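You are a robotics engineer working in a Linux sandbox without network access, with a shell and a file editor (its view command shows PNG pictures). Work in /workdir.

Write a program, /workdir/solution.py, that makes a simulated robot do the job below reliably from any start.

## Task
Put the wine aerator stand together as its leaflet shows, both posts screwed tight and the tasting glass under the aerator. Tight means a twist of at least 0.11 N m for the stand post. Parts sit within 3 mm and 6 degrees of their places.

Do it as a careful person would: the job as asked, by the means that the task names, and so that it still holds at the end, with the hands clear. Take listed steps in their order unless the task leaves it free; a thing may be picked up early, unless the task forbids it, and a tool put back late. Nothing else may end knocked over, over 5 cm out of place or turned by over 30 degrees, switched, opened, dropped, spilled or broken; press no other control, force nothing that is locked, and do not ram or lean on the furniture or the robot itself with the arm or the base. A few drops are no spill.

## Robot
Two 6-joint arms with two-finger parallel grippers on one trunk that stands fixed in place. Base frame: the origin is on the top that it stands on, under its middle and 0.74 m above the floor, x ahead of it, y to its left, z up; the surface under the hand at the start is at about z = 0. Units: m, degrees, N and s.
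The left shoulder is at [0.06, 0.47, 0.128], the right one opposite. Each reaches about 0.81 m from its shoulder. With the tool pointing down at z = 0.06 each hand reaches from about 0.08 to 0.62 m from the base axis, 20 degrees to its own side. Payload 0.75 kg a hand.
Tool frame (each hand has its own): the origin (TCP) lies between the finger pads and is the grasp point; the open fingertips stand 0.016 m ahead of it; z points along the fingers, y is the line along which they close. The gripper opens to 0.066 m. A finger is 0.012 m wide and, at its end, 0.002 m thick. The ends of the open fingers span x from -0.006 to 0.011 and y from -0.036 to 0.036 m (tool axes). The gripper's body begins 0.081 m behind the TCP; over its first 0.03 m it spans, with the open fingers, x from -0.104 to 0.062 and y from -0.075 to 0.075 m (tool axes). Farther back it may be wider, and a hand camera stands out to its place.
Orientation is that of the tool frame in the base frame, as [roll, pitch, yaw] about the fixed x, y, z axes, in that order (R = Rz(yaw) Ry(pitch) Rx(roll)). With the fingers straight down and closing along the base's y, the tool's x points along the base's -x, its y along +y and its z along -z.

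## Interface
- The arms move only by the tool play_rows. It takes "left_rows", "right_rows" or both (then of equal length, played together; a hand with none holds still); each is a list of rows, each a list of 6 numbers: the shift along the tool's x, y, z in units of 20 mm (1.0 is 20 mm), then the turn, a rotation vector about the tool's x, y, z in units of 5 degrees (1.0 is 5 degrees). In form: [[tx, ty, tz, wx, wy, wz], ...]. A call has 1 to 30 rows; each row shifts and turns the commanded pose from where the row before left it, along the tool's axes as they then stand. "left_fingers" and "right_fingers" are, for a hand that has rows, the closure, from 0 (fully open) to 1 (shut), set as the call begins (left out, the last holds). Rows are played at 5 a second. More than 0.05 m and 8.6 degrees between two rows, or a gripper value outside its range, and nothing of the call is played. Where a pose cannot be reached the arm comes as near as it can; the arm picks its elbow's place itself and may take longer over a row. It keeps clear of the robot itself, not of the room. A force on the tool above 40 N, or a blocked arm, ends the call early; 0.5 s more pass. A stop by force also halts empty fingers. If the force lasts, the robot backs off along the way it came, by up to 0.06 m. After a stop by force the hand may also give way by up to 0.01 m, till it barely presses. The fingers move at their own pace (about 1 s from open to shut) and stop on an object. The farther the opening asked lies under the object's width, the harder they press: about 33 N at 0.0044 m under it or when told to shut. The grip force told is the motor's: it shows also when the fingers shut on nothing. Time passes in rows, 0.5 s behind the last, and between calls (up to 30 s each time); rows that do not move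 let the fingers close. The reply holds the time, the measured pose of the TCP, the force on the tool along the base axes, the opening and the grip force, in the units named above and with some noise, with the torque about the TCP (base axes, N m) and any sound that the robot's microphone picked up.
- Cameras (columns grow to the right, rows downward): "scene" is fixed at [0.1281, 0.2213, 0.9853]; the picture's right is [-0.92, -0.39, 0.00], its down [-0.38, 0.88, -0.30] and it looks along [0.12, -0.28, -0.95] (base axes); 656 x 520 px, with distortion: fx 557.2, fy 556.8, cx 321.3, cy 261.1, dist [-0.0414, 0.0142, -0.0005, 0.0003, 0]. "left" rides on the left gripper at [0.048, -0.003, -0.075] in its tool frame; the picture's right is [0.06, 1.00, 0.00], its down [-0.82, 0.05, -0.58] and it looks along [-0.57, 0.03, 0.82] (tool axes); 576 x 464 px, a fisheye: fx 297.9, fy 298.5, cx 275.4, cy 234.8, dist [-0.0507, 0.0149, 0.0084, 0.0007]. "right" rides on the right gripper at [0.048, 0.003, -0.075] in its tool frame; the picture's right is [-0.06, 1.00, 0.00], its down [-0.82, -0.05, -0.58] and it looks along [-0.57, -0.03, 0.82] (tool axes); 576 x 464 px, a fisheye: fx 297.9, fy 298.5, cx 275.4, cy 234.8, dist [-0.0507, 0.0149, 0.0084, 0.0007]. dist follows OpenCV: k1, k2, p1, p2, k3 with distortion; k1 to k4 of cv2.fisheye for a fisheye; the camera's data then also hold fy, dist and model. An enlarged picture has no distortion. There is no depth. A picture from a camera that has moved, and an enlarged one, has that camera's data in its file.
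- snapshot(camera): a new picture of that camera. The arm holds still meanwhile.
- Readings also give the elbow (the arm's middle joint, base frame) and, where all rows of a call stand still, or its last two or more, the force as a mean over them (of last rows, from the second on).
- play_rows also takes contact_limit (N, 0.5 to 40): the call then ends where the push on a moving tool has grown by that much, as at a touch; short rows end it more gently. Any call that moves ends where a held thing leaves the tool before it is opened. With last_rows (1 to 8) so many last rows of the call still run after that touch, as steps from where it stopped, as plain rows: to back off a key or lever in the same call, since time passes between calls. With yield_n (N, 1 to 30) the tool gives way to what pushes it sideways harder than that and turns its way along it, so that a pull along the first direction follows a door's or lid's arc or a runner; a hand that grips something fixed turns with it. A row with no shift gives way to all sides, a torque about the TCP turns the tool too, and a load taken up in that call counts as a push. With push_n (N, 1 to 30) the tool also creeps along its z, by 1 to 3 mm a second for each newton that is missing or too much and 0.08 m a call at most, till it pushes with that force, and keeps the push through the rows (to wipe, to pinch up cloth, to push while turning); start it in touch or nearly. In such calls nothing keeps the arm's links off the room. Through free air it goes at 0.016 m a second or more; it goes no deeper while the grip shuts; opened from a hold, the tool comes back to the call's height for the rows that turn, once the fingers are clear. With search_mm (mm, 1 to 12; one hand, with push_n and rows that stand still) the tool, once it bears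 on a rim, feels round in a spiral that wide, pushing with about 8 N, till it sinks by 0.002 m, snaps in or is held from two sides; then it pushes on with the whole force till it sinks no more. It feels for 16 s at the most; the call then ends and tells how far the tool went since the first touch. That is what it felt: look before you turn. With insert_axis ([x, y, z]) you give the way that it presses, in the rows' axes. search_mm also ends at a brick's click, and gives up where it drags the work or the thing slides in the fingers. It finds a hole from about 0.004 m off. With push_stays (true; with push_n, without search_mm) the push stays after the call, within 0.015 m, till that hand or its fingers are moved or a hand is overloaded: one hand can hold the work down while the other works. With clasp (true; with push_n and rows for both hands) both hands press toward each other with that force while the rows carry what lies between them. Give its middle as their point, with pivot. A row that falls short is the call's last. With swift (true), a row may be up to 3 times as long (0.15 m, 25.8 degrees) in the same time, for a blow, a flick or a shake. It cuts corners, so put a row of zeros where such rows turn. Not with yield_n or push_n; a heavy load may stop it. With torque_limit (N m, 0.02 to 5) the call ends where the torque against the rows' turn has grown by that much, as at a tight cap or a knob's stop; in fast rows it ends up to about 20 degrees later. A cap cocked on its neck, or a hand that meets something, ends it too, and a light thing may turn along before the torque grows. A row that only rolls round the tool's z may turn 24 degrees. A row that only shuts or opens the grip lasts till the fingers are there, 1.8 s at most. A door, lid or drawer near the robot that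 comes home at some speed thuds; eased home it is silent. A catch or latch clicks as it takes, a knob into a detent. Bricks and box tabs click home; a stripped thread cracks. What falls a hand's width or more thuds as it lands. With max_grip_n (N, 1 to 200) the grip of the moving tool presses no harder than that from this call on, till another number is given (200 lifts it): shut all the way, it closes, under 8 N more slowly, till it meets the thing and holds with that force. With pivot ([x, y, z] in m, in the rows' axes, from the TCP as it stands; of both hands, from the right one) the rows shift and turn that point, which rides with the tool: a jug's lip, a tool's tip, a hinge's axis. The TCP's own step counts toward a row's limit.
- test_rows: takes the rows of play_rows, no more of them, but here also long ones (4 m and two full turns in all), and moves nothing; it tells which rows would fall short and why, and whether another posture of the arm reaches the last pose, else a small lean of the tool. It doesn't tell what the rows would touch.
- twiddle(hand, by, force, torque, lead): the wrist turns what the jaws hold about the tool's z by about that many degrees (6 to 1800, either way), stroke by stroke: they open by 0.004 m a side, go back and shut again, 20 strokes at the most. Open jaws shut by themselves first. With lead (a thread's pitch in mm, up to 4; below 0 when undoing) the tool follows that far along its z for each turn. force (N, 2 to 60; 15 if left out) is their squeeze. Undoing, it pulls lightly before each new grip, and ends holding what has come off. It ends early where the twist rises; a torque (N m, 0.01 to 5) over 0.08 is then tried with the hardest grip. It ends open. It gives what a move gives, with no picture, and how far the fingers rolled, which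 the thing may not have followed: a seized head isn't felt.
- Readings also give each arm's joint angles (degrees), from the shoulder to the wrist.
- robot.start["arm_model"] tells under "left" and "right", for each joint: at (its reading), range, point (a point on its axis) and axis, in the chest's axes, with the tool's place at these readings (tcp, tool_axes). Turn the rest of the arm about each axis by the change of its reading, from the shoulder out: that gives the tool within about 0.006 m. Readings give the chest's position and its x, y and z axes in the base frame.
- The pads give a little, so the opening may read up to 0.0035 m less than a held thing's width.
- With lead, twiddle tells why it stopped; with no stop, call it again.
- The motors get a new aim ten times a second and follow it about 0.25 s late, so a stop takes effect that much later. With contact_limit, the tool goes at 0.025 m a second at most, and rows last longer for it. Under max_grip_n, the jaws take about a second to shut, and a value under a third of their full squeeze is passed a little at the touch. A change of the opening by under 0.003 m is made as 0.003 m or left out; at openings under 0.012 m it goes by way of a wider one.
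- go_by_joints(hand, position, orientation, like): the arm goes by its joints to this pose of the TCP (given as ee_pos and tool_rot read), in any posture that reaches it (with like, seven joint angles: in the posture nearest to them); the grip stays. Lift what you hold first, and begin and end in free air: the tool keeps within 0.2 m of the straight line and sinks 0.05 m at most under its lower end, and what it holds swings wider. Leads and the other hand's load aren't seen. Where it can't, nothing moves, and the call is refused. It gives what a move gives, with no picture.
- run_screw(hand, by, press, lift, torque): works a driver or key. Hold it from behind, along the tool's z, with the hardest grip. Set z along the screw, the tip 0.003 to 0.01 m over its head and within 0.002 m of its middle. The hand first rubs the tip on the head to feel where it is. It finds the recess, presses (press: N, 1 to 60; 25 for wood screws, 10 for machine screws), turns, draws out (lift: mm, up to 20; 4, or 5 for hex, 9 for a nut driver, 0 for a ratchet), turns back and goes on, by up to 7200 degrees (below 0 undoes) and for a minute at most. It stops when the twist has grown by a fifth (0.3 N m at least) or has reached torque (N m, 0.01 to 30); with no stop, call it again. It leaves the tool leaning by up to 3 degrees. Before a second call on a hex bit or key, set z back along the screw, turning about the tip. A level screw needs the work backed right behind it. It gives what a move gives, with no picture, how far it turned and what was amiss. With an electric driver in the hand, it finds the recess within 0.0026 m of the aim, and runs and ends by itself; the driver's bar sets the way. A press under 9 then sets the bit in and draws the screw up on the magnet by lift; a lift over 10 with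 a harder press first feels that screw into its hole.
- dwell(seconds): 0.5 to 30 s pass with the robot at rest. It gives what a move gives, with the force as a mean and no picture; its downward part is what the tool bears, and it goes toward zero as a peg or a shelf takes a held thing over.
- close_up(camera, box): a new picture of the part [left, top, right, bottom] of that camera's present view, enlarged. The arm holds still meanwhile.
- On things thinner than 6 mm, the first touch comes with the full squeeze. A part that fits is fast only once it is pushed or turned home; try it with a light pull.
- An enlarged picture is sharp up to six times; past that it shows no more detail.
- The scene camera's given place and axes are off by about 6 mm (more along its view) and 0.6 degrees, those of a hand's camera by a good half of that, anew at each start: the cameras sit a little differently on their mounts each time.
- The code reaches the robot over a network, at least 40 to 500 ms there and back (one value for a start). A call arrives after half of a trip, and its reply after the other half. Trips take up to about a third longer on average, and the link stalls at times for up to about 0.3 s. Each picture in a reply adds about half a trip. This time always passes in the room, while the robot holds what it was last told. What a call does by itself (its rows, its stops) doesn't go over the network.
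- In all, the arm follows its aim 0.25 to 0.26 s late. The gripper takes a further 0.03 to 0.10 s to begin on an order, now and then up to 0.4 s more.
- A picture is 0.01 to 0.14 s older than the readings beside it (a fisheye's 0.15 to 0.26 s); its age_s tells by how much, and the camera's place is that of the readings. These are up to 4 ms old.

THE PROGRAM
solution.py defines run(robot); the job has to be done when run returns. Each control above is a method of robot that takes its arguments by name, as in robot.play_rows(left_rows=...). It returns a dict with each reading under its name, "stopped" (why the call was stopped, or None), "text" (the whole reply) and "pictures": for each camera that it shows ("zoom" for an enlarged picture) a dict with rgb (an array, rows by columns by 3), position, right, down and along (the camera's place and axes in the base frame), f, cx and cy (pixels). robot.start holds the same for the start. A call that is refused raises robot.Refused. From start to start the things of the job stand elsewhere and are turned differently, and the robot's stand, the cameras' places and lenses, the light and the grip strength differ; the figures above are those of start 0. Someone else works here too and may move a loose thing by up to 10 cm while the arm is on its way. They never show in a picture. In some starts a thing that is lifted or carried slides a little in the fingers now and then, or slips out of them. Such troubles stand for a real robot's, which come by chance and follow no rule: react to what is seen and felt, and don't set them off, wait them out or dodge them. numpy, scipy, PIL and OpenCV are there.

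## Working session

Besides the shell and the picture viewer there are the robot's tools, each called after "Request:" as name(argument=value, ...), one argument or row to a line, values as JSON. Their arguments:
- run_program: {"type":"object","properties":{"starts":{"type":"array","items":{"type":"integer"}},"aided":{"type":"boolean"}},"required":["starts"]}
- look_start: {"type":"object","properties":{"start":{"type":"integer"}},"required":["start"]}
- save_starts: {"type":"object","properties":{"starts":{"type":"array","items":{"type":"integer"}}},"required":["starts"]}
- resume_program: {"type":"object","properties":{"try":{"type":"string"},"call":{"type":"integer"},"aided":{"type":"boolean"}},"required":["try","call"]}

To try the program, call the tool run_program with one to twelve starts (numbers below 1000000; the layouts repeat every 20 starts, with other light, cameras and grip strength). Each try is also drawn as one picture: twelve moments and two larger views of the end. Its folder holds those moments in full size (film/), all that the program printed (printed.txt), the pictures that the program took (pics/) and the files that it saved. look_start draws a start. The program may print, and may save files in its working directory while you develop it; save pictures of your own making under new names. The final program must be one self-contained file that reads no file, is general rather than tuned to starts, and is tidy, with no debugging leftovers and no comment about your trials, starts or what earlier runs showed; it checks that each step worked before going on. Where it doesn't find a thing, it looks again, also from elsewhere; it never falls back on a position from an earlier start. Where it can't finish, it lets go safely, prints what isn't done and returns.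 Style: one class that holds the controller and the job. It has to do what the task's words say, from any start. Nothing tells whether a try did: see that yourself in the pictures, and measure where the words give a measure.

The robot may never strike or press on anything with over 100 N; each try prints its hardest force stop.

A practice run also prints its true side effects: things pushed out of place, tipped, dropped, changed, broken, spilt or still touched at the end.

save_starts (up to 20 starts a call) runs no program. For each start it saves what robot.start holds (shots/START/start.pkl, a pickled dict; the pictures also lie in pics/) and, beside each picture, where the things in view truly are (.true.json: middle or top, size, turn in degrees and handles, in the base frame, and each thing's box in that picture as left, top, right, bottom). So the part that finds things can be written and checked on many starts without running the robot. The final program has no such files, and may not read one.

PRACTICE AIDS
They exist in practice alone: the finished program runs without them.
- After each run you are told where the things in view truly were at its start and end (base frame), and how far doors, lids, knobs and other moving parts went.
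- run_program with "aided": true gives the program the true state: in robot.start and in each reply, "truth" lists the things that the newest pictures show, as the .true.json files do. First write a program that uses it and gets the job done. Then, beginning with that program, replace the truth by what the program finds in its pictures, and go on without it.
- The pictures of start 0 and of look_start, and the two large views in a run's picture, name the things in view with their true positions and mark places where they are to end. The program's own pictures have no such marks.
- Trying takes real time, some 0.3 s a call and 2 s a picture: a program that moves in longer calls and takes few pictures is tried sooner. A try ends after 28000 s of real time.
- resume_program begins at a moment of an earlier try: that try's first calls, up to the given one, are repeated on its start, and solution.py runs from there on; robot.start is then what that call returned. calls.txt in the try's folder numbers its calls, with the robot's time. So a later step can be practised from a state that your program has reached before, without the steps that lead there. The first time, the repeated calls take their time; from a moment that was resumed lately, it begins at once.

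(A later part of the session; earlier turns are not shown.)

```bash
cd /workdir/dev; python3 build.py; cmp ../solution.py /tmp/solution_026.py && echo same; cat ../src/00_head.py ../src/10_geometry.py ../src/20_shapes.py
```

```text
same
"""Puts the wine aerator stand together: posts, drip dish, glass, bridge, aerator, strainer."""

from types import SimpleNamespace

import cv2
import numpy as np
from numpy.lib.stride_tricks import sliding_window_view
from scipy.sparse.csgraph import dijkstra
from scipy.spatial.transform import Rotation

UPPER_ARM, FOREARM, HAND = np.array([0.0595, 0, 0.3]), 0.3, 0.1997
JOINT_RANGE = np.radians([[-150, -95, 33, -100, 15, -165], [150, 66, 165, 100, 120, 165]])
FRICTION = np.radians([0.15, 0.25, 0.25, 0.05, 0.1, 0.15])
LOADED_FRICTION = np.radians([0, 0.55, 0.2, 0, 0, 0])
DEAD_BAND = np.radians([0.04, 0.15, 0.06, 0.15, 0.06, 0.15])
ERROR_SIZES = np.array([
    [0.004, 0.004, 0.002, 0.004, 0.004, 0.001],
    [0.015, 0.01, 0.01, 0.04, 0.04, 0.04],
    [1e-5, 0.012, 0.012, 0.01, 0.01, 1e-5],
    [0.003, 0.003, 0.003, 0.005, 0.005, 0.005],
    [0.0007, 0.0007, 0.0007, 0.003, 0.003, 0.003]])

FINGER_EDGES = np.array([[(13.9, 14.9, -12), (8.6, 2.1, 16)], [(8.6, 0, 16), (-1.3, 0, 16)],
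                         [(-1.3, 0, 16), (-20.1, 5.3, -35)]])
FINGER_SECTIONS = np.array([(-74, -31, 25, 8, 27), (-58, -31, 25, 7, 27), (-38, -21, 21, 5, 27), (16, -2, 9, 0, 2)])
GRIPPER_BOXES = np.array([[(-20, -75, -99), (20, 75, -74)], [(-30, -24, -99), (31, 24, -91)],
                          [(-34, -18, -138), (20, 18, -99)], [(-34, -34, -170), (31, 34, -138)],
                          [(38, -10, -100), (62, 10, -73)], [(-68, -15, -138), (-34, 15, -108)],
                          [(-88, -24, -150), (-68, 24, -104)], [(-118, -24, -135), (-88, 24, -96)]])
LINK_RADIUS = 0.035
TRAVEL_ROOM = 0.018
FAR = 0.08
OPEN = 0.066
POST_Y = 0.0625

SURVEY = [((0.30, 0.15, 0.24), -10, 0), ((0.22, 0.04, 0.22), -100, 15), ((0.17, 0.16, 0.24), -85, 0),
          ((0.36, 0.22, 0.24), -165, 0), ((0.18, 0.35, 0.25), -70, 0), ((0.24, 0.31, 0.26), 5, 5)]
PARKED = (0.27, 0.44, 0.29)

CELL = 0.005
WORK_AREA = np.moveaxis(np.mgrid[0.02:0.54:CELL, -0.52:0.52:CELL, 0:1][..., 0], 0, -1)
IMAGE_CIRCLE = 1.0
EDGE_NOISE = 1.5

ANY = (0, 0, 0)
LIGHTER = (1 / 3, 1 / 3, 1 / 3)
DARKER = (-1 / 3, -1 / 3, -1 / 3)
OFF_MAT = (2, -2, 0)
OFF_RED = (-0.7, 0.7, 0)
ONTO_MAT = (-1.5, 1.5, 0)
OFF_GLASS = (0, 0, -1)

# For each kind: the fit that leaves no doubt, and how it may rest (tilt in degrees, height over the ground).
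RESTS = {
    "aerator": (0.38, [(0, 0), (68, 0), (180, 0), (90, 0)]),
    "bridge": (0.53, [(0, 0.01), (0, 0), (12, 0)]),
    "base": (0.4, [(0, 0)]),
    "block": (0.45, [(0, 0)]),
    "post": (0.46, [(0, 0), (90, 0)]),
    "strainer": (0.46, [(0, 0), (45, 0), (180, 0), (90, 0), (135, 0), (0, 0.052), (180, 0.052)]),
    "dish": (0.46, [(0, 0), (22, 0), (180, 0), (158, 0), (90, 0), (0, 0.052), (180, 0.052)]),
    "glass": (0.33, [(0, 0), (78, 0), (180, 0)]),
}
# For each part: its width between the fingers, the height of their pads on it, its way into its seat, its play there.
HOLDS = {"post": (0.0224, 0.097, 0.013, 0.0008), "dish": (0.058, 0.0135, 0.0065, 0.0008),
         "glass": (0.055, 0.038, 0.003, 0.0008), "bridge": (0.052, 0.007, 0.012, 0.0011),
         "aerator": (0.054, 0.069, 0.03, 0.0015), "strainer": (0.056, 0.0215, 0.014, 0.0015)}
# How far off its seat (across, up, degrees) a seated part may be seen; a post rests high until it is screwed down.
LIMITS = {"post": (0.006, 0.0085, 6), "dish": (0.003, 0.002, 2.5), "glass": (0.002, 0.003, 3)}
# Other spots for the pads (along the part, up from the usual one), for a part that lies flat or upside down.
SPARE_SPOTS = {"bridge": [(0, 0.002), (-0.03, 0.002), (0.03, 0.002)], "dish": [(0, -0.009)], "strainer": [(0, -0.005)],
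               "post": [(0, 0.025), (0, -0.03), (0, -0.06)]}
# A part that is tilted by at least the first angle can be turned over by way of a rest at the second.
HALFWAY = {"aerator": (0, 68), "glass": (30, 78), "post": (30, 90), "dish": (120, 90), "strainer": (120, 90)}
# The leaflet's order: each part, what it sits on, and how high above that one's foot.
SEATS = {"first post": ("base", 0.016), "second post": ("base", 0.016), "dish": ("base", 0.011),
         "glass": ("base", 0.0145), "bridge": ("base", 0.151), "aerator": ("bridge", -0.038),
         "strainer": ("aerator", 0.071)}
PITCH = 0.00125
SCREW_HEIGHT = 0.112
TIGHT = 0.16
PAD = np.array([0.003, 0, 0.01])
NAMES = ("aerator", "bridge", "base", "block", "first post", "second post", "strainer", "dish", "glass")


# ---------------------------------------------------------------- rigid frames

def frame(position=(0, 0, 0), rotvec=(0, 0, 0)):
    pose = np.eye(4)
    pose[:3, :3] = cv2.Rodrigues(np.array(rotvec, float))[0]
    pose[:3, 3] = position
    return pose


def inverse(pose):
    out = np.eye(4)
    out[:3, :3] = pose[:3, :3].T
    out[:3, 3] = -pose[:3, :3].T @ pose[:3, 3]
    return out


def apply(pose, points):
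    return np.asarray(points, float) @ pose[:3, :3].T + pose[:3, 3]


def unit(vectors):
    return vectors / (np.linalg.norm(vectors, axis=-1, keepdims=True) + 1e-12)


def rotation_vector(matrix):
    return Rotation.from_matrix(matrix).as_rotvec()


def difference(goal, pose):
    """Shift and turn, along the outer axes, that take pose to goal."""
    return np.r_[goal[:3, 3] - pose[:3, 3], rotation_vector(goal[:3, :3] @ pose[:3, :3].T)]


def displaced(pose, step, pivot=None):
    """The pose turned by step[3:] about a pivot (its own origin if none) and shifted by step[:3]."""
    pivot = pose[:3, 3] if pivot is None else pivot
    return frame(pivot + step[:3], step[3:]) @ frame(-pivot) @ pose


def raised(pose, height):
    return frame((0, 0, height)) @ pose


def spun(angle):
    return frame(rotvec=(0, 0, angle))


def between(start, goal, count):
    step = difference(goal, start)
    return [displaced(start, step * (k + 1) / count) for k in range(count)]


def tool_pose(position, heading=0.0, lean=0.0):
    """Fingers down, then pointing out towards the heading by the lean (both in degrees)."""
    turn = spun(np.radians(heading)) @ frame(rotvec=(0, np.pi - np.radians(lean), 0))
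    return frame(position) @ turn


def tools_at(target, point):
    """Tool poses from above, with all sorts of turns and leans, that bring a point of the tool frame to a target."""
    return np.array([tool_pose(target, heading, lean) @ spun(np.radians(roll)) @ inverse(frame(point))
                     for heading in range(0, 360, 30) for lean in (0, 20, 40) for roll in (0, 90, 180, 270)
                     if lean or not roll])


def tilt_of(pose):
    return np.degrees(np.arccos(np.clip(pose[2, 2], -1, 1)))


def spread(across, up, tilt, turn):
    """Uncertainty of a pose (metres and degrees), one column for each way in which it may be off."""
    return np.diag([across, across, up, *np.radians([tilt, tilt, turn])])


# ---------------------------------------------------------------- cameras

def make_view(picture):
    pose = frame(picture["position"])
    axes = np.column_stack([picture[key] for key in ("right", "down", "along")])
    pose[:3, :3] = Rotation.from_matrix(axes).as_matrix()
    rgb = np.asarray(picture["rgb"], np.float32)
    view = SimpleNamespace(
        rgb=rgb, pose=pose, fisheye=picture.get("model") == "fisheye",
        focal=np.array([picture["f"], picture.get("fy", picture["f"])]),
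        centre=np.array([picture["cx"], picture["cy"]]),
        dist=np.array(picture.get("dist", np.zeros(5)), float),
        usable=np.zeros(rgb.shape[:2], np.float32))
    view.usable[3:-3, 3:-3] = 1
    if view.fisheye:
        rows, columns = np.indices(view.usable.shape)
        view.usable *= np.hypot(columns - view.centre[0], rows - view.centre[1]) < IMAGE_CIRCLE * view.focal[0]
    return view


def project(view, points):
    local = (points - view.pose[:3, 3]) @ view.pose[:3, :3]
    k = view.dist
    if view.fisheye:
        radius = np.hypot(local[..., 0], local[..., 1]) + 1e-12
        angle = np.arctan2(radius, local[..., 2])
        a2 = np.minimum(angle ** 2, 2.0)
        gain = angle * (1 + a2 * (k[0] + a2 * (k[1] + a2 * (k[2] + a2 * k[3])))) / radius
        return local[..., :2] * gain[..., None] * view.focal + view.centre
    x, y = np.moveaxis(local[..., :2] / np.maximum(local[..., 2:], 1e-3), -1, 0)
    r2 = np.minimum(x * x + y * y, 1.5)
    gain = 1 + r2 * (k[0] + r2 * (k[1] + r2 * k[4]))
    bent = [x * gain + 2 * k[2] * x * y + k[3] * (r2 + 2 * x * x),
            y * gain + 2 * k[3] * x * y + k[2] * (r2 + 2 * y * y)]
    return np.stack(bent, -1) * view.focal + view.centre


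def sample(image, pixels):
    """Values of an image at sub-pixel places; zero outside it."""
    flat = pixels.reshape(-1, 2).astype(np.float32)
    width = 64 + len(flat) // 10000
    grid = np.pad(flat, ((0, width - len(flat) % width), (0, 0))).reshape(-1, width, 2)
    values = cv2.remap(image, np.clip(grid, -1e4, 1e4), None, cv2.INTER_LINEAR)
    return values.reshape(-1, *image.shape[2:])[:len(flat)].reshape(pixels.shape[:-1] + image.shape[2:])


# ---------------------------------------------------------------- shapes (origin in the middle of the foot)

def outline_rows(points, along, outward, tone=ANY):
    """Outline points, each with its tangent, its outward direction and the colour change across it."""
    return np.stack(np.broadcast_arrays(points, along, outward, np.array(tone)), 1).astype(float)


def ring(radius, z, tone=ANY, y=0.0):
    count = int(np.clip(radius / 0.0004, 16, 64))
    angle = np.arange(count) * 2 * np.pi / count
    radial = np.column_stack([np.cos(angle), np.sin(angle), np.zeros(count)])
    return outline_rows(radial * radius + [0, y, z], radial[:, [1, 0, 2]] * [-1, 1, 0], radial, tone)


def segment(start, end, outward, tone=ANY, step=0.003):
    start, end = np.array(start, float), np.array(end, float)
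    count = max(2, int(np.linalg.norm(end - start) / step))
    points = start + np.outer((np.arange(count) + 0.5) / count, end - start)
    return outline_rows(points, unit(end - start), np.array(outward), tone)


def lathe(outside, inside, rings, tones=ANY, band=None):
    """A turned part from its (radius, height) profile in mm: up the outside, then down the inside."""
    polygon = np.array([(0, 0), *outside, *inside, (0, (inside or outside)[-1][1])])
    section = np.zeros(np.int32(polygon.max(0)[::-1] * 4 + 16), np.uint8)
    cv2.fillPoly(section, [np.round(polygon * 4 + 8).astype(np.int32)], 1)
    section[:, :9] = section[:, 9:10]
    space = np.ones((int(outside[-1][1] + 2000 * FAR), int(max(outside)[0] + 1000 * FAR)), np.uint8)
    hull = np.add([(0, 0), *outside, (0, outside[-1][1])], (0, 1000 * FAR))
    cv2.fillPoly(space, [np.round(hull).astype(np.int32)], 0)
    nearness = np.maximum(FAR - cv2.distanceTransform(space, cv2.DIST_L2, cv2.DIST_MASK_PRECISE) / 1000, 0)
    profile = np.array(outside) / 1000
    radius, height = profile.max(0)
    circles = [ring(r / 1000, z / 1000, *tone) for r, z, *tone in rings]
    return SimpleNamespace(
        round=True, profile=profile, radius=radius, height=height, band=band, nearness=nearness,
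        reach=np.hypot(radius, height / 2), tones=np.broadcast_to(tones, (len(profile) - 1, 3)),
        section=cv2.erode(section, np.ones((5, 5), np.uint8)), rings=np.vstack([np.zeros((0, 4, 3)), *circles]))


def slab(width, length, height, holes=(), tones=(ANY, ANY, ANY), step=0.003):
    """A plate in mm with holes (y, radius, depth). Tones: top against the ground, top against side, foot."""
    half = np.array([width, length]) / 2000
    return SimpleNamespace(round=False, half=half, height=height / 1000, holes=np.reshape(holes, (-1, 3)) / 1000,
                           reach=np.hypot(np.hypot(*half), height / 2000), tones=tones, step=step)


def lathe_outline(shape, eye):
    rows = [shape.rings]
    distance, bearing = np.hypot(eye[0], eye[1]) + 1e-9, np.arctan2(eye[1], eye[0])
    for (r0, z0), (r1, z1), tone in zip(shape.profile, shape.profile[1:], shape.tones):
        cosine = (r0 + (r1 - r0) * (eye[2] - z0) / max(z1 - z0, 1e-9)) / distance
        if z1 - z0 > 0.0035 and abs(cosine) < 0.97:
            for angle in bearing + np.arccos(cosine) * np.array([-1, 1]):
                c, s = np.cos(angle), np.sin(angle)
                rows.append(segment((r0 * c, r0 * s, z0), (r1 * c, r1 * s, z1), (c, s, 0), tone, 0.002))
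    if shape.band:
        inner, outer, low, high = np.array(shape.band) / 1000
        for radius, z in (inner, high), (outer, low), (outer, high):
            edge = ring(radius, z)
            facing = np.sum(unit(eye - edge[:, 0]) * edge[:, 2], 1) * (1 if radius == outer else -1)
            rows.append(edge[(facing > 0.3) | ((eye[2] - z) * (1 if z == high else -1) > 0.08 * distance)])
    return np.vstack(rows)


def slab_outline(shape, eye):
    top, rows = np.array([0, 0, shape.height]), []
    for y, radius, depth in shape.holes:
        rim, floor = ring(radius, shape.height, ANY, y), ring(radius, shape.height - depth, shape.tones[1], y)
        wall = np.sum(unit(rim[:, 0] - eye) * rim[:, 2], 1) > 0.1
        rim[wall, 3] = -floor[wall, 3]
        rows += [rim, floor[wall]] if depth < 0.01 else [rim]
    for outward in np.array([[1, 0, 0], [0, 1, 0], [-1, 0, 0], [0, -1, 0]]):
        middle = outward * np.r_[shape.half, 0]
        wing = np.abs(outward[[1, 0, 2]]) * np.r_[shape.half, 0]
        edge = segment(middle - wing + top, middle + wing + top, outward, shape.tones[0], shape.step)
        side = unit(eye - edge[:, 0]) @ outward > 0.025
        crease, foot = edge[side], edge[side]
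        crease[:, 3], foot[:, 3] = shape.tones[1:]
        foot[:, 0] -= top
        rows += [edge[~side], crease, foot] if shape.height > 0.011 else [edge[~side], crease]
    return np.vstack(rows)


def is_solid(shape, points):
    if shape.round:
        cells = np.stack([np.hypot(points[..., 0], points[..., 1]), points[..., 2]], -1) * 4000 + 8
        return sample(shape.section, cells) > 0
    inside = np.all(np.abs(points[..., :2]) < shape.half - 0.0005, -1)
    inside &= np.abs(points[..., 2] - shape.height / 2) < shape.height / 2 - 0.0005
    for y, radius, depth in shape.holes:
        inside &= (np.hypot(points[..., 0], points[..., 1] - y) > radius) | (points[..., 2] < shape.height - depth)
    return inside


def moved_outline(pose, outline):
    out = outline.copy()
    out[:, :3] = outline[:, :3] @ pose[:3, :3].T
    out[:, 0] += pose[:3, 3]
    return out


def is_hidden(points, eye, bodies):
    """Which of the points the bodies, given as (shape, pose), hide from the eye."""
    hidden = np.zeros(len(points), bool)
    for shape, pose in bodies:
        if shape.round and shape.band:
            continue
        local, start = apply(inverse(pose), points), apply(inverse(pose), eye)
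        rays, middle = unit(start - local), np.array([0, 0, shape.height / 2])
        nearest = np.sum((middle - local) * rays, 1)
        miss = np.linalg.norm(local + rays * nearest[:, None] - middle, axis=1)
        near = (miss < shape.reach) & (nearest > -shape.reach)
        if near.any():
            first = np.maximum(nearest[near] - shape.reach, 0.001)
            last = np.minimum(nearest[near] + shape.reach, np.linalg.norm(start - local[near], axis=1))
            probes = local[near, None] + rays[near, None] * np.linspace(first, last, 48).T[..., None]
            hidden[near] |= is_solid(shape, probes).any(1)
    return hidden


def outliner(members, others=()):
    """For fit(): the visible outline of a rigid group of (shape, place in the group) among other bodies."""
    def outline_of(view, pose):
        eye = apply(inverse(pose), view.pose[:3, 3])
        rows = np.vstack([
            moved_outline(place, (lathe_outline if shape.round else slab_outline)(shape, apply(inverse(place), eye)))
            for shape, place in members])
        bodies = [*members, *((shape, inverse(pose) @ place) for shape, place in others)]
        return rows[~is_hidden(rows[:, 0], eye, bodies)]
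    return outline_of


SHAPES = {
    "table": slab(1500, 2000, 100),
    "trunk": lathe([(55, 0), (55, 25), (40, 30), (40, 600)], [], []),
    "arm stand": lathe([(110, 0), (110, 20), (75, 30), (75, 130)], [], []),
    "leaflet": slab(20, 900, 330),
    "unknown": slab(500, 900, 160),
    "board": slab(330, 770, 10, tones=(OFF_MAT,) * 3, step=0.01),
    "block": slab(48, 48, 52, [(0, 17, 52)]),
    "base": slab(110, 180, 16, [(0, 30.35, 5.5)], (ONTO_MAT, DARKER, LIGHTER)),
    "bridge": slab(52, 160, 12, [(0, 17.2, 12), (-62.5, 6.2, 12), (62.5, 6.2, 12)]),
    "stud": lathe([(4, 0), (4, 10.5), (3, 12)], [], [], DARKER),
    "post": lathe([(11, 0), (11, 85), (11.2, 85), (11.2, 125), (11, 125), (11, 135), (4.8, 135), (4.8, 144),
                   (3.5, 147)], [], [(11, 0), (11.2, 85), (11.2, 125), (11, 135), (3.5, 147)]),
    "dish": lathe([(29, 0), (29, 16)], [(26, 16), (26, 4)], [(28.8, 0.3), (29, 16), (26, 16)]),
    "glass": lathe([(17, 0), (21, 5), (24, 13), (25.3, 19), (27, 28), (27.6, 36), (27.2, 46), (25.6, 58),
                    (23.5, 69), (23.5, 72)], [], [], OFF_GLASS, (22, 24, 69, 72)),
    "aerator": lathe([(4.8, 0), (7, 16), (16, 34), (16, 50), (24, 50), (27, 53), (27, 85)], [(23, 85), (23, 60)],
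                     [(4.8, 0, OFF_RED), (27, 53.2), (27, 85), (23.1, 85, LIGHTER)], OFF_RED),
    "strainer": lathe([(19, 0), (21.5, 14), (28, 14), (28, 26)], [(24.4, 26), (16, 3)],
                      [(28, 14), (28, 26), (24.4, 26), (16, 3)]),
}
LEAFLET = frame((0.195, 0, 0), (0, np.radians(35), 0))


def make_thing(kind, pose):
    members = [(SHAPES[kind], np.eye(4))]
    if kind == "base":
        members += [(SHAPES["stud"], frame((0, y, SHAPES["base"].height))) for y in (-POST_Y, POST_Y)]
    return SimpleNamespace(kind=kind, shape=SHAPES[kind], members=members, pose=pose)
```

```bash
cd /workdir; cat src/30_edges.py src/40_arms.py
```

```text
# ---------------------------------------------------------------- fitting outlines to pictures

def trace(view, outline, pose, pivot):
    """Pixels, image normals and motion Jacobian of the outline points that the view can show."""
    points = apply(pose, outline[:, 0])
    pixels = project(view, points)
    shown = sample(view.usable, pixels) > 0.99
    outline, points, pixels = outline[shown], points[shown], pixels[shown]
    slope = np.stack([project(view, points + 1e-5 * axis) - pixels for axis in np.eye(3)], -1) / 1e-5
    along = unit(np.einsum("nij,nj->ni", slope, outline[:, 1] @ pose[:3, :3].T))
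    normals = along[:, ::-1] * [1, -1]
    push = np.einsum("ni,nij->nj", normals, slope)
    side = np.where(np.sum(push * (outline[:, 2] @ pose[:3, :3].T), 1) < 0, -1, 1)[:, None]
    normals, push = normals * side, push * side
    return outline, pixels, normals, np.hstack([push, np.cross(points - pivot, push)])


def find_edges(view, pixels, normals, tones, reach):
    """Offsets (pixels) and strengths (0 to 1) of the clearest edges along each normal.

    A tone is the colour change expected outwards across the edge; without one any change counts.
    """
    steps = np.arange(-reach - 1.5, reach + 1.51, 0.5)
    line = pixels[:, None] + normals[:, None] * steps[:, None]
    along = (normals[:, ::-1] * [1, -1])[:, None]
    profile = sum(sample(view.rgb, line + along * k) for k in (-1.5, -0.5, 0.5, 1.5)) / 4
    change = (profile[:, 4:] - profile[:, :-4] + 2 * (profile[:, 3:-1] - profile[:, 1:-3])) / 2
    level = (profile[:, 4:] + profile[:, :-4]) / 2 + 25
    toned = np.einsum("nmc,nc->nm", change / level, tones)
    size = np.linalg.norm(change, axis=2) / np.sqrt(3)
    contrast = np.where(tones.any(1)[:, None], toned, size / level.mean(2))
    before, here, after = size[:, :-2], size[:, 1:-1], size[:, 2:]
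    peak = (here > before) & (here >= after) & (sample(view.usable, line[:, 3:-3]) > 0.5)
    strength = np.clip((contrast[:, 1:-1] - 0.03) / (np.abs(contrast[:, 1:-1]) + 0.06), 0, 1) * peak
    offset = steps[3:-3] + 0.25 * (before - after) / np.minimum(before - 2 * here + after, -1e-6) * peak
    best = np.argsort(-strength, axis=1)[:, :3 + int(reach) // 2]
    return np.take_along_axis(offset, best, 1), np.take_along_axis(strength, best, 1)


def best_sample(offsets, strengths, jacobian, rng):
    """Annealed random search for the step (in standard deviations) that lays most points on edges."""
    reach = np.abs(offsets).max() + 4
    grid = np.arange(-reach, reach, 0.25)
    index = np.arange(len(offsets))
    scale = np.sqrt(np.mean(np.sum(jacobian ** 2, 1)))
    seeds, width = np.zeros((1, jacobian.shape[1])), 1.25
    while True:
        blur = max(0.7, 0.35 * width * scale)
        table = np.max(strengths[..., None] * np.exp(-0.5 * ((grid - offsets[..., None]) / blur) ** 2), 1)
        steps = seeds[rng.integers(len(seeds), size=1200)] + width * rng.normal(size=(1200, seeds.shape[1]))
        steps[:len(seeds)] = seeds
        cells = np.clip((steps @ jacobian.T + reach) * 4 + 0.5, 0, len(grid) - 1).astype(int)
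        score = table[index, cells].mean(1) - 0.002 * np.sum(steps ** 2, 1)
        seeds = steps[np.argsort(-score)[:24]]
        if width * scale < 1.2:
            return seeds[0]
        width *= 0.55


def fit(views, outline_of, start, doubt, pivot=None):
    """Fit a pose to the edges in the views; outline_of(view, pose) gives the points to look for.

    Returns the pose, its information matrix, the share of the points that lie on edges and their number.
    """
    pivot = start[:3, 3] if pivot is None else pivot
    rng = np.random.default_rng(0)
    total = np.zeros(doubt.shape[1])
    result = SimpleNamespace(pose=start, information=np.zeros((6, 6)), score=0.0, count=0)
    for narrowing in (1.0, 0.25, 0.0, 0.0):
        found = []
        for view in views:
            outline = outline_of(view, result.pose)
            if len(outline):
                found.append((view, *trace(view, outline, result.pose, pivot + doubt[:3] @ total)))
        found = [item for item in found if len(item[1])]
        if sum(len(item[1]) for item in found) < 12:
            return SimpleNamespace(pose=start, information=np.zeros((6, 6)), score=0.0, count=0)
        motion = np.vstack([item[4] for item in found])
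        jacobian = motion @ doubt
        reach = np.clip(3 * narrowing * np.percentile(np.linalg.norm(jacobian, axis=1), 90), 3, 60)
        edges = [find_edges(view, pixels, normals, outline[:, 3], reach)
                 for view, outline, pixels, normals, _ in found]
        offsets, strengths = (np.vstack(column) for column in zip(*edges))
        step = np.zeros(len(total))
        if narrowing:
            step = narrowing * best_sample(offsets, strengths, narrowing * jacobian, rng)
        for width in (1.5, 1.0, 1.0, 0.7, 0.7, 0.7):
            gaps = offsets - (jacobian @ step)[:, None]
            weights = strengths * np.exp(-0.5 * (gaps / width) ** 2)
            pick = np.arange(len(gaps)), np.argmax(weights, 1)
            weight = weights[pick] / EDGE_NOISE ** 2
            normal = jacobian.T @ (jacobian * weight[:, None]) + np.eye(len(step))
            step += np.linalg.solve(normal, jacobian.T @ (weight * gaps[pick]) - total - step)
        total += step
        result = SimpleNamespace(
            pose=displaced(start, doubt @ total, pivot), information=motion.T @ (motion * weight[:, None]),
            score=float(weights[pick].mean()), count=len(gaps))
    return result


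# ---------------------------------------------------------------- arms (joint angles in radians)

def forward(shoulder, joints):
    """Tool poses, elbows and wrists for joint angles."""
    upper = Rotation.from_euler("ZY", joints[..., :2])
    fore = Rotation.from_euler("ZY", np.stack([joints[..., 0], joints[..., 1] + joints[..., 2]], -1))
    elbow = shoulder + upper.apply(UPPER_ARM)
    wrist = elbow + fore.apply((0, 0, FOREARM))
    pose = np.zeros(joints.shape[:-1] + (4, 4))
    pose[..., :3, :3] = (fore * Rotation.from_euler("ZYZ", joints[..., 3:])).as_matrix()
    pose[..., :3, 3] = wrist + HAND * pose[..., :3, 2]
    pose[..., 3, 3] = 1
    return pose, elbow, wrist


def backward(shoulder, pose):
    """Elbow-up joint angles for tool poses; the elbow comes out straight where they are too far."""
    x, y, z = np.moveaxis(pose[..., :3, 3] - HAND * pose[..., :3, 2] - shoulder, -1, 0)
    span, upper, crank = np.sqrt(x * x + y * y + z * z), np.linalg.norm(UPPER_ARM), np.arctan2(*UPPER_ARM[::2])
    inner = np.arccos(np.clip((upper ** 2 + span ** 2 - FOREARM ** 2) / (2 * upper * span), -1, 1))
    bend = np.arccos(np.clip((span ** 2 - upper ** 2 - FOREARM ** 2) / (2 * upper * FOREARM), -1, 1))
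    waist, pitch = np.arctan2(y, x), np.arctan2(np.hypot(x, y), z) - inner
    fore = Rotation.from_euler("ZY", np.stack([waist, pitch + bend], -1)).as_matrix()
    rest = np.swapaxes(fore, -1, -2) @ pose[..., :3, :3]
    return np.stack([waist, pitch - crank, bend + crank, np.arctan2(rest[..., 1, 2], rest[..., 0, 2]),
                     np.arccos(np.clip(rest[..., 2, 2], -1, 1)), np.arctan2(rest[..., 2, 1], -rest[..., 2, 0])], -1)


def in_range(joints, margin=0.0):
    """Whether postures keep off the joints' ends, and keep the gripper's outrigger off the forearm."""
    folded = (np.abs(joints[..., 5]) + margin > np.radians(120)) & (joints[..., 4] + margin > np.radians(98))
    return np.all((joints - margin > JOINT_RANGE[0]) & (joints + margin < JOINT_RANGE[1]), -1) & ~folded


def leverage(joints):
    """How hard gravity pulls on each joint; about 1 with its links level."""
    _, lift, elbow, twist, pitch, _ = np.moveaxis(joints, -1, 0)
    fore = lift + elbow
    hand = np.sin(fore) * np.cos(pitch) + np.cos(fore) * np.sin(pitch) * np.cos(twist)
    pull = np.zeros(joints.shape)
    pull[..., 1] = 0.6 * np.sin(lift + 0.2) + 0.35 * np.sin(fore) + 0.07 * hand
    pull[..., 2] = 0.85 * np.sin(fore) + 0.15 * hand
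    pull[..., 3] = -np.sin(fore) * np.sin(pitch) * np.sin(twist)
    pull[..., 4] = np.sin(fore) * np.cos(pitch) * np.cos(twist) + np.cos(fore) * np.sin(pitch)
    return pull


def friction_band(joints):
    """How far each joint's command has to lead before the joint follows."""
    return FRICTION + LOADED_FRICTION * np.abs(leverage(joints))


def read_pose(reply, side):
    pose = frame(reply[f"{side}_ee_pos"])
    pose[:3, :3] = Rotation.from_euler("xyz", reply[f"{side}_tool_rot"], degrees=True).as_matrix()
    return pose


def make_arm(side, start):
    """An arm's state. Its errors: place of its stand, joint offsets, sag, camera mount and local drift."""
    model = start["arm_model"][side]
    shoulder = np.add(start["chest position"], (*model["point"][0][:2], 0))
    pose = read_pose(start, side)
    return SimpleNamespace(
        side=side, shoulder=shoulder, joints=backward(shoulder, pose), slack=np.zeros(6),
        gap=start[f"{side}_finger_gap"], mount=inverse(pose) @ make_view(start["pictures"][side]).pose,
        errors=np.zeros(ERROR_SIZES.shape), covariance=np.diag(ERROR_SIZES.ravel() ** 2),
        seen_from=pose, held=None, grip=None, pressing=False)


def true_tool(arm, joints, errors=None):
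    """Where the tool really is at these joint readings."""
    stand, offsets, sag, _, drift = arm.errors if errors is None else errors
    pose = forward(arm.shoulder, joints + offsets + sag * leverage(joints))[0]
    return displaced(np.eye(4), stand, arm.shoulder) @ pose @ frame(drift[:3], drift[3:])


def true_mount(arm, errors=None):
    return displaced(arm.mount, (arm.errors if errors is None else errors)[3])


def true_camera(arm, joints, errors=None):
    return true_tool(arm, joints, errors) @ true_mount(arm, errors)


def joints_for(arm, poses):
    """The joint readings at which the tool really is at these poses."""
    stand, offsets, sag, _, drift = arm.errors
    joints = backward(arm.shoulder, inverse(displaced(np.eye(4), stand, arm.shoulder)) @ poses
                      @ inverse(frame(drift[:3], drift[3:])))
    return np.where(joints[..., 2:3] > JOINT_RANGE[0, 2] - 0.1,
                    joints - offsets - sag * leverage(joints - offsets), 0.0)


def sensitivity(arm, predict):
    """How the pose predict(errors) moves with each of the arm's errors."""
    pose = predict(arm.errors)
    nudges = 1e-6 * np.eye(arm.errors.size).reshape(-1, *arm.errors.shape)
    return np.column_stack([difference(predict(arm.errors + nudge), pose) for nudge in nudges]) / 1e-6


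def learn(arm, predict, measured, information):
    """Iterated Kalman update of the arm's errors from a measurement of the pose predict(errors)."""
    prior = arm.errors
    for _ in range(3):
        slope = sensitivity(arm, predict)
        covariance = np.linalg.inv(np.linalg.inv(arm.covariance) + slope.T @ information @ slope)
        surprise = difference(measured, predict(arm.errors)) + slope @ (arm.errors - prior).ravel()
        arm.errors = prior + (covariance @ slope.T @ information @ surprise).reshape(prior.shape)
    arm.covariance = (covariance + covariance.T) / 2


def forget_drift(arm, joints):
    """The local drift fades as the tool leaves the place where it was measured."""
    pose = forward(arm.shoulder, joints)[0]
    moved = np.linalg.norm(difference(pose, arm.seen_from) * [1, 1, 1, 0.2, 0.2, 0.2])
    keep = np.ones(arm.errors.shape)
    keep[4] = np.exp(-(moved + 0.01) / 0.15)
    arm.errors, arm.seen_from = arm.errors * keep, pose
    arm.covariance = arm.covariance * np.outer(keep, keep) + np.diag((ERROR_SIZES ** 2 * (1 - keep ** 2)).ravel())


def rows_along(poses):
    """Rows for play_rows that lead through the poses."""
    steps = [inverse(before) @ after for before, after in zip(poses, poses[1:])]
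    return [[*map(float, step[:3, 3] / 0.02), *map(float, np.degrees(rotation_vector(step[:3, :3])) / 5)]
            for step in steps]


# ---------------------------------------------------------------- the gripper's form

def on_fingers(points, gap):
    """Points of one finger (mm, y counted from its pad) on both fingers, in the tool frame."""
    points = np.asarray(points) / 1000 + (0, gap / 2, 0)
    return points, points * (1, -1, 1)


def finger_outline(gap):
    rows = []
    for side, corners in zip((1, -1), on_fingers(FINGER_EDGES, gap)):
        outwards = (1, 0, 0), (0, -side, 0), (0, -side, 0)
        rows += [segment(*ends, outward, LIGHTER, 0.0015)[1:-1] for ends, outward in zip(corners, outwards)]
    return np.vstack(rows)


def finger_points(gap):
    sections = [np.array([np.interp(z, FINGER_SECTIONS[:, 0], column) for column in FINGER_SECTIONS.T])
                for z in np.linspace(-74, 16, 13)]
    return on_fingers([(x, y, z) for z, back, front, inner, outer in sections
                       for x in (back, (back + front) / 2, front) for y in (inner, outer)], gap)


def mask_fingers(view, mount, gap):
    """Marks what the fingers cover in a hand camera's view as unusable."""
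    local = SimpleNamespace(**{**vars(view), "pose": mount})
    for side, (upper, tip, inner) in zip((1, -1), on_fingers(FINGER_EDGES, gap)):
        corners = [(0.035, side * 0.3, -0.04), upper[0] + (0.008, side * 0.02, 0), upper[0], upper[1], *tip, inner[1],
                   inner[1] + 0.8 * (inner[1] - inner[0]), (-0.3, side * gap, -0.2), (-0.1, side * 0.3, -0.15)]
        border = np.vstack([np.linspace(a, b, 12) for a, b in zip(corners, corners[1:] + corners[:1])])
        polygon = [np.round(project(local, border)).astype(np.int32)]
        cv2.fillPoly(view.usable, polygon, 0)
        cv2.polylines(view.usable, polygon, True, 0, 5)


def box_points(low, high, step=14):
    axes = [np.linspace(a, b, int((b - a) / step) + 2) for a, b in zip(low, high)]
    grid = np.stack(np.meshgrid(*axes), -1).reshape(-1, 3)
    return grid[np.any((grid == low) | (grid == high), 1)] / 1000


GRIPPER_BODY = np.vstack([box_points(low, high) for low, high in GRIPPER_BOXES])


# ---------------------------------------------------------------- room to move

def distance_to(shape, points):
    """Distance from points in a shape's frame to its hull."""
    if shape.round:
        cells = np.stack([np.hypot(points[..., 0], points[..., 1]), points[..., 2] + FAR], -1) * 1000
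        return FAR - sample(shape.nearness, cells)
    over = np.abs(points - (0, 0, shape.height / 2)) - (*shape.half, shape.height / 2)
    return np.linalg.norm(np.maximum(over, 0), axis=-1) + np.minimum(over.max(-1), 0)


def room(tools, points, bodies):
    """For each tool pose, the least distance between its points and the bodies, given as (shape, pose)."""
    least = np.full(len(tools), FAR)
    middle = (points.min(0) + points.max(0)) / 2
    size = np.linalg.norm(points - middle, axis=1).max()
    for shape, pose in bodies:
        local = inverse(pose) @ tools
        centres = local[:, :3, :3] @ middle + local[:, :3, 3]
        near = np.linalg.norm(centres - (0, 0, shape.height / 2), axis=1) < size + shape.reach + FAR / 2
        if near.any():
            placed = points @ np.swapaxes(local[near, :3, :3], 1, 2) + local[near, None, :3, 3]
            least[near] = np.minimum(least[near], distance_to(shape, placed).min(1))
    return least


def arm_room(arm, joints, bodies, gap, load=()):
    """For each posture, how far the forearm, the gripper and the points of its load stay from the bodies."""
    least = room(true_tool(arm, joints), np.vstack([GRIPPER_BODY, *finger_points(gap), *load]), bodies)
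    forearm = np.linspace(*forward(arm.shoulder, joints)[1:], 9)
    for shape, pose in bodies:
        least = np.minimum(least, distance_to(shape, apply(inverse(pose), forearm)).min(0) - LINK_RADIUS)
    return least


def waypoints(arm, ends, count):
    """Postures for a way between two to lead through: above them, back along their fingers, and strewn around."""
    rng, tools = np.random.default_rng(count), true_tool(arm, ends)
    near = [raised(tools @ frame((0, 0, -back)), up)
            for back in (0, 0.05, 0.1) for up in (0, 0.025, 0.05, 0.08, 0.12, 0.17) if back or up]
    strewn = ends[0] + rng.uniform(-0.3, 1.3, (count, 1)).clip(0, 1) * (ends[1] - ends[0])
    strewn += rng.uniform(0.2, 1, (count, 1)) * rng.normal(
        (0, -0.3, 0, 0, 0, 0), (0.2, 0.2, 0.25, 0.1, 0.2, 0.2), (count, 6))
    lifted = [ends - (0, angle, 0, 0, 0, 0) for angle in (0.05, 0.1, 0.2, 0.35, 0.55)]
    return np.vstack([joints_for(arm, np.vstack(near)), *lifted, strewn])


def route(arm, goal, bodies, load):
    """The postures of a short way to the goal posture, or None. It keeps more distance the farther from its ends."""
    def is_free(postures, growth):
        away = np.linalg.norm(true_tool(arm, postures)[:, None, :3, 3] - places, axis=2)
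        needed = np.minimum((tight + growth * away).min(1), TRAVEL_ROOM)
        return arm_room(arm, postures, bodies, arm.gap, load) > needed

    def is_open(a, b, growth):
        path = np.linspace(a, b, int(np.abs(b - a).max() / 0.02) + 3)[1:-1]
        return all(is_free(path[k::4], growth).all() for k in range(min(4, len(path))))

    ends = np.array([arm.joints, goal])
    places = true_tool(arm, ends)[:, :3, 3]
    tight = arm_room(arm, ends, bodies, arm.gap, load) - 0.002
    for growth, count in (0.12, 150), (0.02, 400):
        if is_open(*ends, growth):
            return ends[1:]
        nodes = waypoints(arm, ends, count)
        nodes = np.vstack([ends, nodes[in_range(nodes) & is_free(nodes, growth)]])
        lengths = np.linalg.norm((nodes[:, None] - nodes) * (0.5, 0.55, 0.45, 0.2, 0.25, 0.15), axis=2) + 0.04
        cleared = set()
        for _ in range(3 * count):
            total, before = dijkstra(lengths, indices=1, return_predecessors=True)
            if np.isinf(total[0]):
                break
            way = [0]
            while way[-1] != 1:
                way.append(before[way[-1]])
            for a, b in sorted(set(zip(way, way[1:])) - cleared, key=min):
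                if not is_open(nodes[a], nodes[b], growth):
                    lengths[a, b] = lengths[b, a] = np.inf
                    lengths[[a, b]] += 0.03
                    break
                cleared.add((a, b))
            else:
                return nodes[way[1:]]
    return None


def surface_points(shape):
    if not shape.round:
        return box_points(np.r_[-shape.half, 0] * 1000, np.r_[shape.half, shape.height] * 1000)
    heights = np.linspace(0, shape.height, int(shape.height / 0.01) + 2)
    return np.vstack([ring(np.interp(z, *shape.profile.T[::-1]), z)[::3, 0] for z in heights])


def step_sizes(poses):
    """Lengths of the steps between poses; a turn counts like the way of a point 0.3 m off its axis."""
    cosine = (np.sum(poses[1:, :3, :3] * poses[:-1, :3, :3], (1, 2)) - 1) / 2
    return np.maximum(np.linalg.norm(np.diff(poses[:, :3, 3], axis=0), axis=1), 0.3 * np.arccos(np.clip(cosine, -1, 1)))
```

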